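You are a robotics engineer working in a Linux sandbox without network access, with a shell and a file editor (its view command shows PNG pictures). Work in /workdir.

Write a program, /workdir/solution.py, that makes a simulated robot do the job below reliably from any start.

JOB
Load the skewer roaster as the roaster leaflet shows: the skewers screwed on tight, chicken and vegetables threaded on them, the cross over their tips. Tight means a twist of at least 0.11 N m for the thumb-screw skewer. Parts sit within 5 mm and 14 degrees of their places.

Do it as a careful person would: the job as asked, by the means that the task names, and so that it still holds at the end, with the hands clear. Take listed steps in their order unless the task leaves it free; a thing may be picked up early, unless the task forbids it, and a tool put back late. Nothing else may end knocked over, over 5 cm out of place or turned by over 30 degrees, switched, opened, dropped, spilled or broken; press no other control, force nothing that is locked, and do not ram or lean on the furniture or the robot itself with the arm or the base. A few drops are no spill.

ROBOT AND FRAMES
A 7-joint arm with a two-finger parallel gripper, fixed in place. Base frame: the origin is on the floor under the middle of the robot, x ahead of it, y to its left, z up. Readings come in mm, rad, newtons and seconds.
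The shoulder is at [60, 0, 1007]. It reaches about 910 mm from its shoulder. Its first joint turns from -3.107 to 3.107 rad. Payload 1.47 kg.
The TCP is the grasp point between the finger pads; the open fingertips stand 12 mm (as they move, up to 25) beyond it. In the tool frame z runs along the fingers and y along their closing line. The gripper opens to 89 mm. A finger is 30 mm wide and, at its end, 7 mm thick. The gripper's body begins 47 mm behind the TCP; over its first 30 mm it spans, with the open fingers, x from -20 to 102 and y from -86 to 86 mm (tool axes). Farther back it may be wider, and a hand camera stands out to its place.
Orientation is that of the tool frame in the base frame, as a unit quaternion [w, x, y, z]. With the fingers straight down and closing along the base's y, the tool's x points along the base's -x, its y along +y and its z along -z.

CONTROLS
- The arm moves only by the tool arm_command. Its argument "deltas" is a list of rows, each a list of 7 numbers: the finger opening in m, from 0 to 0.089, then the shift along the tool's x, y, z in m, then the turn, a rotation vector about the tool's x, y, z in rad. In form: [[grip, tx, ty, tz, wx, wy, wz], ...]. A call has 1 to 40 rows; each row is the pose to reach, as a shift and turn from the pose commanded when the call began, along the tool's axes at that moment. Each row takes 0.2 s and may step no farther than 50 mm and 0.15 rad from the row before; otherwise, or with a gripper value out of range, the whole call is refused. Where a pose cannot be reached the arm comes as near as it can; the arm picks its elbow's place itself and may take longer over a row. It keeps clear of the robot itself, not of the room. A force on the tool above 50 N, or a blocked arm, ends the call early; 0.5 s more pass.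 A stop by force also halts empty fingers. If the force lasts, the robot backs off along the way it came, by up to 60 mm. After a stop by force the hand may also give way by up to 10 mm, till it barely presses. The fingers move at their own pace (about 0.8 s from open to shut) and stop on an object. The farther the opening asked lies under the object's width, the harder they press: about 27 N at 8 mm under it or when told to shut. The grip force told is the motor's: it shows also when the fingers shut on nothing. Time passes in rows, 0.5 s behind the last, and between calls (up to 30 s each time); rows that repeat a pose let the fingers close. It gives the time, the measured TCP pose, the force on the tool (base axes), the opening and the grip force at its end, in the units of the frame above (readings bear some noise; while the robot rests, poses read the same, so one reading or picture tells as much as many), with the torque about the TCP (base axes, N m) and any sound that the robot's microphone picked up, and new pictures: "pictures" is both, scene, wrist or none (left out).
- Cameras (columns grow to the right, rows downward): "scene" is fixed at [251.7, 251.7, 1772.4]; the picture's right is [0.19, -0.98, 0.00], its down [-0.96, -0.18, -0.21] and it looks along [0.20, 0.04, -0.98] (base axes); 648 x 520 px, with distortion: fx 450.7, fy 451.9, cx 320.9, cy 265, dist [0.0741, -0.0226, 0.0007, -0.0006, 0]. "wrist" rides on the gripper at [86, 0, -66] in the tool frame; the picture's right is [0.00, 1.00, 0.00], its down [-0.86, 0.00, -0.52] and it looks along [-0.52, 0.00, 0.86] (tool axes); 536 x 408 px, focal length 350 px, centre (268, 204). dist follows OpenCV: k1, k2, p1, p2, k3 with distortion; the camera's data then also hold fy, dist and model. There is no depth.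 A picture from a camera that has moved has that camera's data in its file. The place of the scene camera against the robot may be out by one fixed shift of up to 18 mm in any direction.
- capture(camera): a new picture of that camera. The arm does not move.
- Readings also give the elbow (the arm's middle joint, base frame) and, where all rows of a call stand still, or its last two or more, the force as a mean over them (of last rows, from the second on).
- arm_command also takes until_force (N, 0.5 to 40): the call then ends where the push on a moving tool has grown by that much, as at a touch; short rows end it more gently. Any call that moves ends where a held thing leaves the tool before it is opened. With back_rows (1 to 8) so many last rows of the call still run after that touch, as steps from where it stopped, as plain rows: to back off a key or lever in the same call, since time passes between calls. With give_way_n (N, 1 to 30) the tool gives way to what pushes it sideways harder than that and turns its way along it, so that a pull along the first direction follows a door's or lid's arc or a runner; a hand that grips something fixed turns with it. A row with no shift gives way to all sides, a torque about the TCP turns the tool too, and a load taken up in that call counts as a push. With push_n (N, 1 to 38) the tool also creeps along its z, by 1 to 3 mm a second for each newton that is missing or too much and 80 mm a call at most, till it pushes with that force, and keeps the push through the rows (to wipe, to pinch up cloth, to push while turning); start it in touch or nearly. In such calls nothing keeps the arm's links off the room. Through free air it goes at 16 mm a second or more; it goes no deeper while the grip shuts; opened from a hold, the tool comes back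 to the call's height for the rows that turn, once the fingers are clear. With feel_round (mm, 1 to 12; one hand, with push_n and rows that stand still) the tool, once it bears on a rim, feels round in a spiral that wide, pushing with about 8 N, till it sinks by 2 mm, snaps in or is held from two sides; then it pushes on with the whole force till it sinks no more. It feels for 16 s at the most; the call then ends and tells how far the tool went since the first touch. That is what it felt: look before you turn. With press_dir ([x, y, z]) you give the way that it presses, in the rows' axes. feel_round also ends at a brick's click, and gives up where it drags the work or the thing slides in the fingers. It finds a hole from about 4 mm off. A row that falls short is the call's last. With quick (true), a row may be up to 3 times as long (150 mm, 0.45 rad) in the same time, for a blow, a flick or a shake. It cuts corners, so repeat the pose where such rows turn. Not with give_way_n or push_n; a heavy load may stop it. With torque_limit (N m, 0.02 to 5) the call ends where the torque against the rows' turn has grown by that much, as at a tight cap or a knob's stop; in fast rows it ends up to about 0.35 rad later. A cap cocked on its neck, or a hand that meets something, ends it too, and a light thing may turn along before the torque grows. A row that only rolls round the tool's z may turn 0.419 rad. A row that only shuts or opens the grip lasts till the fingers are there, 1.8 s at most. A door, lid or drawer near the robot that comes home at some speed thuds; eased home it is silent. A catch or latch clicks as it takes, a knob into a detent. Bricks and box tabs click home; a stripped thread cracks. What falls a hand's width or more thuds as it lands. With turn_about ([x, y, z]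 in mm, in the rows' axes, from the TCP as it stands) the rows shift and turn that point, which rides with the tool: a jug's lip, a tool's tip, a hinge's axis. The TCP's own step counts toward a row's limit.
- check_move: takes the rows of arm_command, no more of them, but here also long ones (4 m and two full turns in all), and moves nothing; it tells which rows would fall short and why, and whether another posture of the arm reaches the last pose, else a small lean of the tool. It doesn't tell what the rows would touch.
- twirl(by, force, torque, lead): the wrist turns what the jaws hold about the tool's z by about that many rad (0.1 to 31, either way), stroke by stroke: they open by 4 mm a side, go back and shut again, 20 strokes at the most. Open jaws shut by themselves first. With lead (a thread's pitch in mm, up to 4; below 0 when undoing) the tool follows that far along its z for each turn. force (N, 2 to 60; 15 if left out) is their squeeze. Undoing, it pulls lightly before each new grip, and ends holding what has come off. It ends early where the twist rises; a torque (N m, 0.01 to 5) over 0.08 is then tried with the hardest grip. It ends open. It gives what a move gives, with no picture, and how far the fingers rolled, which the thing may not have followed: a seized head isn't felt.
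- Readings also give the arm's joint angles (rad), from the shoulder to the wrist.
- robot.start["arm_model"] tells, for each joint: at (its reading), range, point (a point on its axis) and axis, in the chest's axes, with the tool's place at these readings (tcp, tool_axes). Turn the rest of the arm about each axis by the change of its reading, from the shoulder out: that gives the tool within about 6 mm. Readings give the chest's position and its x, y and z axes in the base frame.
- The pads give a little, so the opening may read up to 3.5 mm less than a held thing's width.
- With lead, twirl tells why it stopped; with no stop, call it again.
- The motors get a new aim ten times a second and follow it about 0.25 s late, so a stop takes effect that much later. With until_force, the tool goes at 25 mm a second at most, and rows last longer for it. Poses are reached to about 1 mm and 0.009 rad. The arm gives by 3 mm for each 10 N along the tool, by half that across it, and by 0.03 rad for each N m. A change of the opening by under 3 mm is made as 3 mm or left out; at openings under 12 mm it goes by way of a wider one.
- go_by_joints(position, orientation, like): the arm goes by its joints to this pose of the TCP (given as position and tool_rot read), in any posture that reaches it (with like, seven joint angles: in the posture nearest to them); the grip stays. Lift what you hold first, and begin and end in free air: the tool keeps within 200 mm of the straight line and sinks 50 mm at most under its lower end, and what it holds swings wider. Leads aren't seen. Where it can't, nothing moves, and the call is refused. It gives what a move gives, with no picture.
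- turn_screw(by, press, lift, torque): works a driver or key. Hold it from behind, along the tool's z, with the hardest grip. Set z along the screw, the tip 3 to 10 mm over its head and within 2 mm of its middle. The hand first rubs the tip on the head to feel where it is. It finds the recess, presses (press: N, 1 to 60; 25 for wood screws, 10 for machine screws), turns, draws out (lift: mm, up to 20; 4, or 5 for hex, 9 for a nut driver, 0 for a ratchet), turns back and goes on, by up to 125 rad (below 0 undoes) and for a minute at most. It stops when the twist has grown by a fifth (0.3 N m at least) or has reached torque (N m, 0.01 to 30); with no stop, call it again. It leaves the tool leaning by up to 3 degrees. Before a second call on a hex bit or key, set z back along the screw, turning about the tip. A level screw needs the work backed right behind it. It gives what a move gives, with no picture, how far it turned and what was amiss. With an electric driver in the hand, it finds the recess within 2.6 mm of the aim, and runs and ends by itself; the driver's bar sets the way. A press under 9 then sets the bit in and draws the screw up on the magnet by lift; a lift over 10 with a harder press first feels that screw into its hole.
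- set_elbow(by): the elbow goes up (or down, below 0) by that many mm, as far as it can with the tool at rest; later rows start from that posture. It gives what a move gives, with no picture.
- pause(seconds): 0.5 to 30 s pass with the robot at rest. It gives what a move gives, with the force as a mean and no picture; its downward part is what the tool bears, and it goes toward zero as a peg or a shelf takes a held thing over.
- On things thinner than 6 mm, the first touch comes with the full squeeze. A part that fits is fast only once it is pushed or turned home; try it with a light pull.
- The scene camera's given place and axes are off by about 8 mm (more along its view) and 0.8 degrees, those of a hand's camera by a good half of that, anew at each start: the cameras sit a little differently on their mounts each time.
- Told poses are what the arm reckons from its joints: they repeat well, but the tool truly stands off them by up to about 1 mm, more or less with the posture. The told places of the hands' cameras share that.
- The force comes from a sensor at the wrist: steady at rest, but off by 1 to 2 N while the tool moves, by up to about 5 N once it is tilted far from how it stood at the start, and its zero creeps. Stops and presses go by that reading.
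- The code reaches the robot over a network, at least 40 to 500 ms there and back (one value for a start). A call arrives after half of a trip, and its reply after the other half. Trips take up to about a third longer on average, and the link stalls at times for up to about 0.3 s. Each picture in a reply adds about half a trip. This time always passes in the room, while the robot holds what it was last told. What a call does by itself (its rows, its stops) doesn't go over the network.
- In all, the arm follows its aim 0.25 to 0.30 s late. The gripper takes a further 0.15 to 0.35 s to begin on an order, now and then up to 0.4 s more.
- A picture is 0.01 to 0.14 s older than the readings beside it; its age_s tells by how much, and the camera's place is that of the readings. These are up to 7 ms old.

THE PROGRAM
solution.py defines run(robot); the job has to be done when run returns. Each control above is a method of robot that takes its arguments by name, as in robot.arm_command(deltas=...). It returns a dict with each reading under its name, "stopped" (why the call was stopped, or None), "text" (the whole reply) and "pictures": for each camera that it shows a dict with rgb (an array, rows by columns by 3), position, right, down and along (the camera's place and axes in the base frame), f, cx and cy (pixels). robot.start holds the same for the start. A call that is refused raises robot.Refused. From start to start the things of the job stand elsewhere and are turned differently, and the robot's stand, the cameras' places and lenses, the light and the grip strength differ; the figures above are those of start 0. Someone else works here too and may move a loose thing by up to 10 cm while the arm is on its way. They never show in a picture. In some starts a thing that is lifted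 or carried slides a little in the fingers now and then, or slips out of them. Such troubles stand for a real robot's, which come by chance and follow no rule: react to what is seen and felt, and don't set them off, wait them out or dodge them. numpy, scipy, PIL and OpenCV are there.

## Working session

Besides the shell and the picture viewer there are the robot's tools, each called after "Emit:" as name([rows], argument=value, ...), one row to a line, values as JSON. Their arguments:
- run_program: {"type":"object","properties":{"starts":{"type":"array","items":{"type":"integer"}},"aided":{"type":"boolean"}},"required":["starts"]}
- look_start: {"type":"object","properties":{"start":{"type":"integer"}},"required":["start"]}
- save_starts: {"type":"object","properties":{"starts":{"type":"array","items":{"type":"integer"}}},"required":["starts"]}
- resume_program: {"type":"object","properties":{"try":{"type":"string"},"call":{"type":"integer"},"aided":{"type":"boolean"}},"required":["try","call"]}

Start 0 reads:
time: 0.0
position: [47.1, 385.1, 1082.4]
tool_rot: [0.0, 0.001, 1.0, 0.001]
force: [0.0, 0.0, 0.0]
torque: [0.0, 0.0, 0.0]
gripper_width: 88.7
grip_force: 0.0
joint angles: [1.569, -0.318, 0.03, 2.032, 0.009, 1.424, -1.545]
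elbow: [58.0, -42.0, 1302.0]
chest position: [-0.1, -0.1, 1007.0]
chest axes: [[1.0, 0.0, 0.0], [0.0, 1.0, 0.0], [0.0, 0.0, 1.0]]
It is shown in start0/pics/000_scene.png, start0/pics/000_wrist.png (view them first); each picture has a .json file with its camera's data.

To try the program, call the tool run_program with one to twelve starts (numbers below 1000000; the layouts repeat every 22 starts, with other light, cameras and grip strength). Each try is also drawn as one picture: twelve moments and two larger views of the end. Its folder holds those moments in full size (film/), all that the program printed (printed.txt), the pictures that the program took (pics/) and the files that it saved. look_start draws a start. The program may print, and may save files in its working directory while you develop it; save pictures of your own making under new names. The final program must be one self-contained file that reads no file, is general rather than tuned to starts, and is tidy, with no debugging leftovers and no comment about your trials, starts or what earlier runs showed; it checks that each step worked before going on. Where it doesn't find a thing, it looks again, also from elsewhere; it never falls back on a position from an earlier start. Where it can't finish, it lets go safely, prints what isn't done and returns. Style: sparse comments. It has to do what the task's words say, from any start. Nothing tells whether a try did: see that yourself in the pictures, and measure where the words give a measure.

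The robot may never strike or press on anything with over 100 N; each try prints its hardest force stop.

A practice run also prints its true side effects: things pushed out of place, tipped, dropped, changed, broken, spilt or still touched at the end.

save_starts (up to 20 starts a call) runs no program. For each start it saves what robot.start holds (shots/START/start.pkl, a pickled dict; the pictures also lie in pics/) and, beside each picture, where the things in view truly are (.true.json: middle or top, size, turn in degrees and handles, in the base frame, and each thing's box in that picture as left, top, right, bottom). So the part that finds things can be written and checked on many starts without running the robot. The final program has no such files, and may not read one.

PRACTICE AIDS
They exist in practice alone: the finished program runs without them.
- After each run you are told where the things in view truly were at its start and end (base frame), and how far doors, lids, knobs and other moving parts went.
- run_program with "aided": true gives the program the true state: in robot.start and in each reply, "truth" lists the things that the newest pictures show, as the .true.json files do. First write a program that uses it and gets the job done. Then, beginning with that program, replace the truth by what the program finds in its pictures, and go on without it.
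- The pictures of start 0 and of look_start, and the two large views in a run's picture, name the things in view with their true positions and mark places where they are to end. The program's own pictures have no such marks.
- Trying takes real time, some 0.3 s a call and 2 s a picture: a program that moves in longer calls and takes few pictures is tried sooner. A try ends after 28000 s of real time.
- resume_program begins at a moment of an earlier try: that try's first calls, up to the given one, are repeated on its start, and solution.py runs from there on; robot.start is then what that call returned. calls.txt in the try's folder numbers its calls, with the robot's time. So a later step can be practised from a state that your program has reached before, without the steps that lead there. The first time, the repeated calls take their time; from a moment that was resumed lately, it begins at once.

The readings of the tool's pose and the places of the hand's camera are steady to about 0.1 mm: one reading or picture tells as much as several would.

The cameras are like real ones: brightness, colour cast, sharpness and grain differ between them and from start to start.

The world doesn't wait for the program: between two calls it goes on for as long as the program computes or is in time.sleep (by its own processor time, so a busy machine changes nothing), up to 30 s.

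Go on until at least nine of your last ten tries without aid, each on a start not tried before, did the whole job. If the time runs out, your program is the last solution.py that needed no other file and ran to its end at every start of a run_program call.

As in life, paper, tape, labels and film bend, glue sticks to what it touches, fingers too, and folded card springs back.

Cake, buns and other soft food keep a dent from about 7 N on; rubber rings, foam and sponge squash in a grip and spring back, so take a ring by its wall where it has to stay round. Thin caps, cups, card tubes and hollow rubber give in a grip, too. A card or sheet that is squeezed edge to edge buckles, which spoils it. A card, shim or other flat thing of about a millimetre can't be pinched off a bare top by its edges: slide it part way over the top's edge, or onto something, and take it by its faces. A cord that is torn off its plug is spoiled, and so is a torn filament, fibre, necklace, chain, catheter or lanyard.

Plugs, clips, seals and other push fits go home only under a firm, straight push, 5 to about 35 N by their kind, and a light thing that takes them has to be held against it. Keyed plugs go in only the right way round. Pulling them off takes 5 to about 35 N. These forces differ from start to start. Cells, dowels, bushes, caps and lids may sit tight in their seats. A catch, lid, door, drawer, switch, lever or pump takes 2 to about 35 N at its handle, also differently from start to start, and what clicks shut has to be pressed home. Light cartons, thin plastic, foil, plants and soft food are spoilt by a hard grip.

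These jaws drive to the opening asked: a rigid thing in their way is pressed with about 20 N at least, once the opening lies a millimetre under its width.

```bash
cd /workdir; ls -laR . | head -50; cat start0/pics/*.json; nproc; python3 -c "import cv2, scipy, numpy; print(cv2.__version__, scipy.__version__, numpy.__version__)"
```

```text
.:
total 16
drwxr-xr-x  4 agent agent 4096 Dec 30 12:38 .
drwxr-xr-x 22 root  root  4096 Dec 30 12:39 ..
drwxr-xr-x  2 agent agent 4096 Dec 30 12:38 pics
drwxr-xr-x  3 agent agent 4096 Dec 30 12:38 start0

./pics:
total 8
drwxr-xr-x 2 agent agent 4096 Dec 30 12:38 .
drwxr-xr-x 4 agent agent 4096 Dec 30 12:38 ..

./start0:
total 12
drwxr-xr-x 3 agent agent 4096 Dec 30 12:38 .
drwxr-xr-x 4 agent agent 4096 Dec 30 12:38 ..
drwxr-xr-x 2 agent agent 4096 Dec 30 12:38 pics

./start0/pics:
total 804
drwxr-xr-x 2 agent agent   4096 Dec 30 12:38 .
drwxr-xr-x 3 agent agent   4096 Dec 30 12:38 ..
-rw-r--r-- 1 agent agent    275 Jan  1  1970 000_scene.json
-rw-r--r-- 1 agent agent 473594 Jan  1  1970 000_scene.png
-rw-r--r-- 1 agent agent    192 Jan  1  1970 000_wrist.json
-rw-r--r-- 1 agent agent 329392 Jan  1  1970 000_wrist.png
{"position": [251.7, 251.7, 1772.4], "right": [0.1875, -0.9823, 0.0], "down": [-0.9613, -0.1836, -0.2054], "along": [0.2017, 0.0385, -0.9787], "f": 450.7, "cx": 320.9, "cy": 265.0, "fy": 451.9, "dist": [0.0741, -0.0226, 0.0007, -0.0006, 0], "model": "radial", "age_s": 0.054}{"position": [-39.4, 384.8, 1148.5], "right": [0.0013, 1.0, 0.0011], "down": [0.8564, -0.0017, 0.5163], "along": [0.5163, 0.0003, -0.8564], "f": 349.6, "cx": 268.0, "cy": 204.0, "age_s": 0.03}2
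4.12.0 1.16.1 2.3.5
```

View /workdir/start0/pics/000_scene.png

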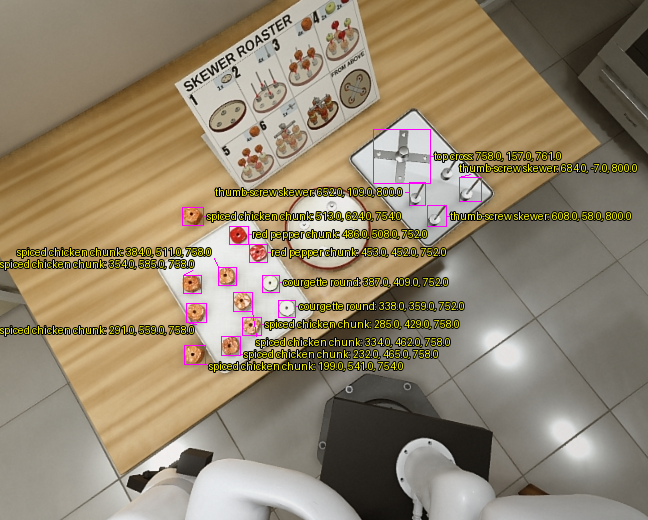

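View /workdir/start0/pics/000_wrist.png

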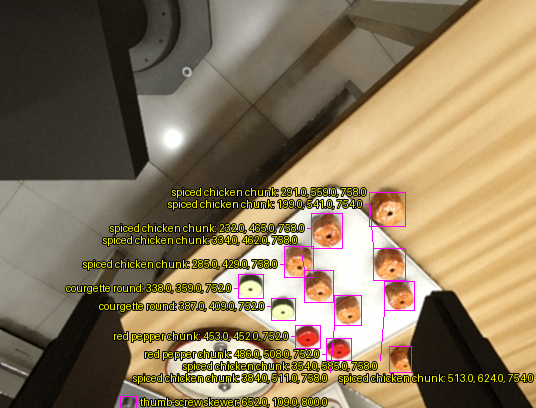

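Emit:
save_starts(starts=[0,1,2,3,4,5,6,7,8,9,10,11,12,13,14,15,16,17,18,19])

```text
shots/0: start.pkl, pics/000_scene.true.json, pics/000_wrist.true.json
shots/1: start.pkl, pics/000_scene.true.json, pics/000_wrist.true.json
shots/2: start.pkl, pics/000_scene.true.json, pics/000_wrist.true.json
shots/3: start.pkl, pics/000_scene.true.json, pics/000_wrist.true.json
shots/4: start.pkl, pics/000_scene.true.json, pics/000_wrist.true.json
shots/5: start.pkl, pics/000_scene.true.json, pics/000_wrist.true.json
shots/6: start.pkl, pics/000_scene.true.json, pics/000_wrist.true.json
shots/7: start.pkl, pics/000_scene.true.json, pics/000_wrist.true.json
shots/8: start.pkl, pics/000_scene.true.json, pics/000_wrist.true.json
shots/9: start.pkl, pics/000_scene.true.json, pics/000_wrist.true.json
shots/10: start.pkl, pics/000_scene.true.json, pics/000_wrist.true.json
shots/11: start.pkl, pics/000_scene.true.json, pics/000_wrist.true.json
shots/12: start.pkl, pics/000_scene.true.json, pics/000_wrist.true.json
shots/13: start.pkl, pics/000_scene.true.json, pics/000_wrist.true.json
shots/14: start.pkl, pics/000_scene.true.json, pics/000_wrist.true.json
shots/15: start.pkl, pics/000_scene.true.json, pics/000_wrist.true.json
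shots/16: start.pkl, pics/000_scene.true.json, pics/000_wrist.true.json
shots/17: start.pkl, pics/000_scene.true.json, pics/000_wrist.true.json
shots/18: start.pkl, pics/000_scene.true.json, pics/000_wrist.true.json
shots/19: start.pkl, pics/000_scene.true.json, pics/000_wrist.true.json
```

Emit:
save_starts(starts=[20,21,22,23,24,25,26,27,28,29,30,31,32,33,34,35,36,37,38,39])

```text
shots/20: start.pkl, pics/000_scene.true.json, pics/000_wrist.true.json
shots/21: start.pkl, pics/000_scene.true.json, pics/000_wrist.true.json
shots/22: start.pkl, pics/000_scene.true.json, pics/000_wrist.true.json
shots/23: start.pkl, pics/000_scene.true.json, pics/000_wrist.true.json
shots/24: start.pkl, pics/000_scene.true.json, pics/000_wrist.true.json
shots/25: start.pkl, pics/000_scene.true.json, pics/000_wrist.true.json
shots/26: start.pkl, pics/000_scene.true.json, pics/000_wrist.true.json
shots/27: start.pkl, pics/000_scene.true.json, pics/000_wrist.true.json
shots/28: start.pkl, pics/000_scene.true.json, pics/000_wrist.true.json
shots/29: start.pkl, pics/000_scene.true.json, pics/000_wrist.true.json
shots/30: start.pkl, pics/000_scene.true.json, pics/000_wrist.true.json
shots/31: start.pkl, pics/000_scene.true.json, pics/000_wrist.true.json
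shots/32: start.pkl, pics/000_scene.true.json, pics/000_wrist.true.json
shots/33: start.pkl, pics/000_scene.true.json, pics/000_wrist.true.json
shots/34: start.pkl, pics/000_scene.true.json, pics/000_wrist.true.json
shots/35: start.pkl, pics/000_scene.true.json, pics/000_wrist.true.json
shots/36: start.pkl, pics/000_scene.true.json, pics/000_wrist.true.json
shots/37: start.pkl, pics/000_scene.true.json, pics/000_wrist.true.json
shots/38: start.pkl, pics/000_scene.true.json, pics/000_wrist.true.json
shots/39: start.pkl, pics/000_scene.true.json, pics/000_wrist.true.json
```

```bash
cd /workdir; ls -R shots/0; cat shots/0/pics/000_scene.true.json; echo; python3 -c "
import pickle
s=pickle.load(open('shots/0/start.pkl','rb'))
for k,v in s.items():
    if k=='pictures':
        for c,p in v.items(): print(c,{a:(b if a!='rgb' else b.shape) for a,b in p.items()})
    else: print(k,repr(v))
"
```

```text
shots/0:
pics
start.pkl

shots/0/pics:
000_scene.json
000_scene.png
000_scene.true.json
000_wrist.json
000_wrist.png
000_wrist.true.json
{"time_s": 0.0, "things": [{"name": "spiced chicken chunk", "centre": [354.0, 585.0, 758.0], "size": [38.0, 38.0, 28.0], "yaw": -64.0, "tilt": 0, "foot_top_z": [744.0, 772.0], "box": [183, 275, 201, 293]}, {"name": "spiced chicken chunk", "centre": [513.0, 624.0, 754.0], "size": [38.0, 38.0, 28.0], "yaw": -115.0, "tilt": 0, "foot_top_z": [740.0, 768.0], "box": [182, 207, 203, 225]}, {"name": "red pepper chunk", "centre": [486.0, 508.0, 752.0], "size": [38.0, 38.0, 16.0], "yaw": -45.0, "tilt": 0, "foot_top_z": [744.0, 760.0], "box": [229, 226, 248, 244]}, {"name": "spiced chicken chunk", "centre": [199.0, 541.0, 754.0], "size": [38.0, 38.0, 28.0], "yaw": 166.0, "tilt": 0, "foot_top_z": [740.0, 768.0], "box": [184, 345, 205, 364]}, {"name": "spiced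 chicken chunk", "centre": [384.0, 511.0, 758.0], "size": [38.0, 38.0, 28.0], "yaw": 20.0, "tilt": 0, "foot_top_z": [744.0, 772.0], "box": [218, 267, 236, 285]}, {"name": "courgette round", "centre": [387.0, 409.0, 752.0], "size": [38.0, 38.0, 16.0], "yaw": -25.0, "tilt": 0, "foot_top_z": [744.0, 760.0], "box": [262, 275, 279, 292]}, {"name": "spiced chicken chunk", "centre": [291.0, 559.0, 758.0], "size": [38.0, 38.0, 28.0], "yaw": 75.0, "tilt": 0, "foot_top_z": [744.0, 772.0], "box": [186, 303, 206, 322]}, {"name": "spiced chicken chunk", "centre": [334.0, 462.0, 758.0], "size": [38.0, 38.0, 28.0], "yaw": 45.0, "tilt": 0, "foot_top_z": [744.0, 772.0], "box": [233, 292, 252, 311]}, {"name": "courgette round", "centre": [338.0, 359.0, 752.0], "size": [38.0, 38.0, 16.0], "yaw": -5.0, "tilt": 0, "foot_top_z": [744.0, 760.0], "box": [278, 300, 295, 317]}, {"name": "spiced chicken chunk", "centre": [232.0, 465.0, 758.0], "size": [38.0, 38.0, 28.0], "yaw": 30.0, "tilt": 0, "foot_top_z": [744.0, 772.0], "box": [221, 336, 240, 355]}, {"name": "spiced chicken chunk", "centre": [285.0, 429.0, 758.0], "size": [38.0, 38.0, 28.0], "yaw": -19.0, "tilt": 0, "foot_top_z": [744.0, 772.0], "box": [242, 317, 261, 335]}, {"name": "red pepper chunk", "centre": [453.0, 452.0, 752.0], "size": [38.0, 38.0, 16.0], "yaw": 130.0, "tilt": 0, "foot_top_z": [744.0, 760.0], "box": [249, 244, 267, 262]}, {"name": "top cross", "centre": [758.0, 157.0, 761.0], "size": [114.0, 114.0, 34.0], "yaw": -41.0, "tilt": 0, "foot_top_z": [744.0, 778.0], "box": [373, 129, 430, 183]}, {"name": "thumb-screw skewer", "centre": [608.0, 58.0, 800.0], "size": [26.0, 26.0, 112.0], "yaw": -41.0, "tilt": 0, "foot_top_z": [744.0, 856.0], "box": [427, 205, 446, 226]}, {"name": "thumb-screw skewer", "centre": [684.0, -7.0, 800.0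], "size": [26.0, 26.0, 112.0], "yaw": -41.0, "tilt": 0, "foot_top_z": [744.0, 856.0], "box": [459, 177, 481, 201]}, {"name": "thumb-screw skewer", "centre": [652.0, 109.0, 800.0], "size": [26.0, 26.0, 112.0], "yaw": -41.0, "tilt": 0, "foot_top_z": [744.0, 856.0], "box": [409, 182, 425, 205]}]}
stopped None
text 'time: 0.0\nposition: [47.1, 385.1, 1082.4]\ntool_rot: [0.0, 0.001, 1.0, 0.001]\nforce: [0.0, 0.0, 0.0]\ntorque: [0.0, 0.0, 0.0]\ngripper_width: 88.7\ngrip_force: 0.0\njoint angles: [1.569, -0.318, 0.03, 2.032, 0.009, 1.424, -1.545]\nelbow: [58.0, -42.0, 1302.0]\nchest position: [-0.1, -0.1, 1007.0]\nchest axes: [[1.0, 0.0, 0.0], [0.0, 1.0, 0.0], [0.0, 0.0, 1.0]]'
time 0.0
position [47.1, 385.1, 1082.4]
tool_rot [0.0, 0.001, 1.0, 0.001]
force [0.0, 0.0, 0.0]
torque [0.0, 0.0, 0.0]
gripper_width 88.7
grip_force 0.0
joint angles [1.569, -0.318, 0.03, 2.032, 0.009, 1.424, -1.545]
elbow [58.0, -42.0, 1302.0]
chest position [-0.1, -0.1, 1007.0]
chest axes [[1.0, 0.0, 0.0], [0.0, 1.0, 0.0], [0.0, 0.0, 1.0]]
scene {'position': array([ 251.7,  251.7, 1772.4]), 'right': array([ 0.1875, -0.9823,  0.    ]), 'down': array([-0.9613, -0.1836, -0.2054]), 'along': array([ 0.2017,  0.0385, -0.9787]), 'f': 450.7, 'cx': 320.9, 'cy': 265.0, 'fy': 451.9, 'dist': array([ 0.0741, -0.0226,  0.0007, -0.0006,  0.    ]), 'model': 'radial', 'age_s': 0.054, 'rgb': (520, 648, 3)}
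wrist {'position': array([ -39.4,  384.8, 1148.5]), 'right': array([0.0013, 1.    , 0.0011]), 'down': array([ 0.8564, -0.0017,  0.5163]), 'along': array([ 5.163e-01,  3.000e-04, -8.564e-01]), 'f': 349.6, 'cx': 268.0, 'cy': 204.0, 'age_s': 0.03, 'rgb': (408, 536, 3)}
arm_model {'at': [1.56992, -0.3173, 0.02932, 2.03244, 0.0096, 1.42471, -1.54392], 'range': [[-3.05433, 3.05433], [-2.02458, 2.05949], [-3.05433, 3.05433], [-0.05236, 3.15905], [-3.05433, 3.05433], [-1.65806, 3.10669], [-3.05433, 3.05433]], 'point': [[60.0, 0.0, 0.0], [60.0, 0.0, 0.0], [59.9, -91.4, 278.4], [58.4, -41.6, 294.7], [48.8, 308.4, 322.2], [48.8, 308.4, 322.2], [46.8, 384.5, 225.3]], 'axis': [[0.0, 0.0, 1.0], [-1.0, 0.0009, 0.0], [-0.0003, -0.3121, 0.9501], [-0.9996, -0.0268, -0.0091], [-0.0253, 0.9893, -0.1439], [-0.9997, -0.0255, 0.0003], [-0.0003, 0.0017, -1.0]], 'slides': [False, False, False, False, False, False, False], 'tcp': [46.8, 384.8, 75.5], 'tool_axes': [[-1.0, 0.0015, 0.0003], [0.0015, 1.0, 0.0017], [-0.0003, 0.0017, -1.0]]}
```

```bash
cd /workdir; mkdir -p v; cat > util.py <<'E'
import pickle, json, numpy as np, cv2
def load(s): return pickle.load(open(f'/workdir/shots/{s}/start.pkl','rb'))
def truth(s,c='scene'): return json.load(open(f'/workdir/shots/{s}/pics/000_{c}.true.json'))['things']
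def save(n,rgb): cv2.imwrite(f'/workdir/v/{n}.png',rgb[...,::-1])
def sheet(ims,cols):
    h=max(i.shape[0] for i in ims); w=max(i.shape[1] for i in ims)
    rows=(len(ims)+cols-1)//cols
    o=np.zeros((rows*h,cols*w,3),np.uint8)
    for k,i in enumerate(ims):
        o[k//cols*h:k//cols*h+i.shape[0],k%cols*w:k%cols*w+i.shape[1]]=i
    return o
def lab(im,t):
    im=im.copy(); cv2.putText(im,str(t),(5,22),0,0.7,(255,0,255),2); return im
E
python3 -c "
from util import *
im=load(0)['pictures']['scene']['rgb']
save('a',cv2.resize(im[0:380,150:510],None,fx=3.5,fy=3.5,interpolation=cv2.INTER_CUBIC))
for j in range(4):
  save(f's{j}',sheet([lab(load(s)['pictures']['scene']['rgb'],s) for s in range(6*j,6*j+6)],3))
"
```

```text
(no output)
```

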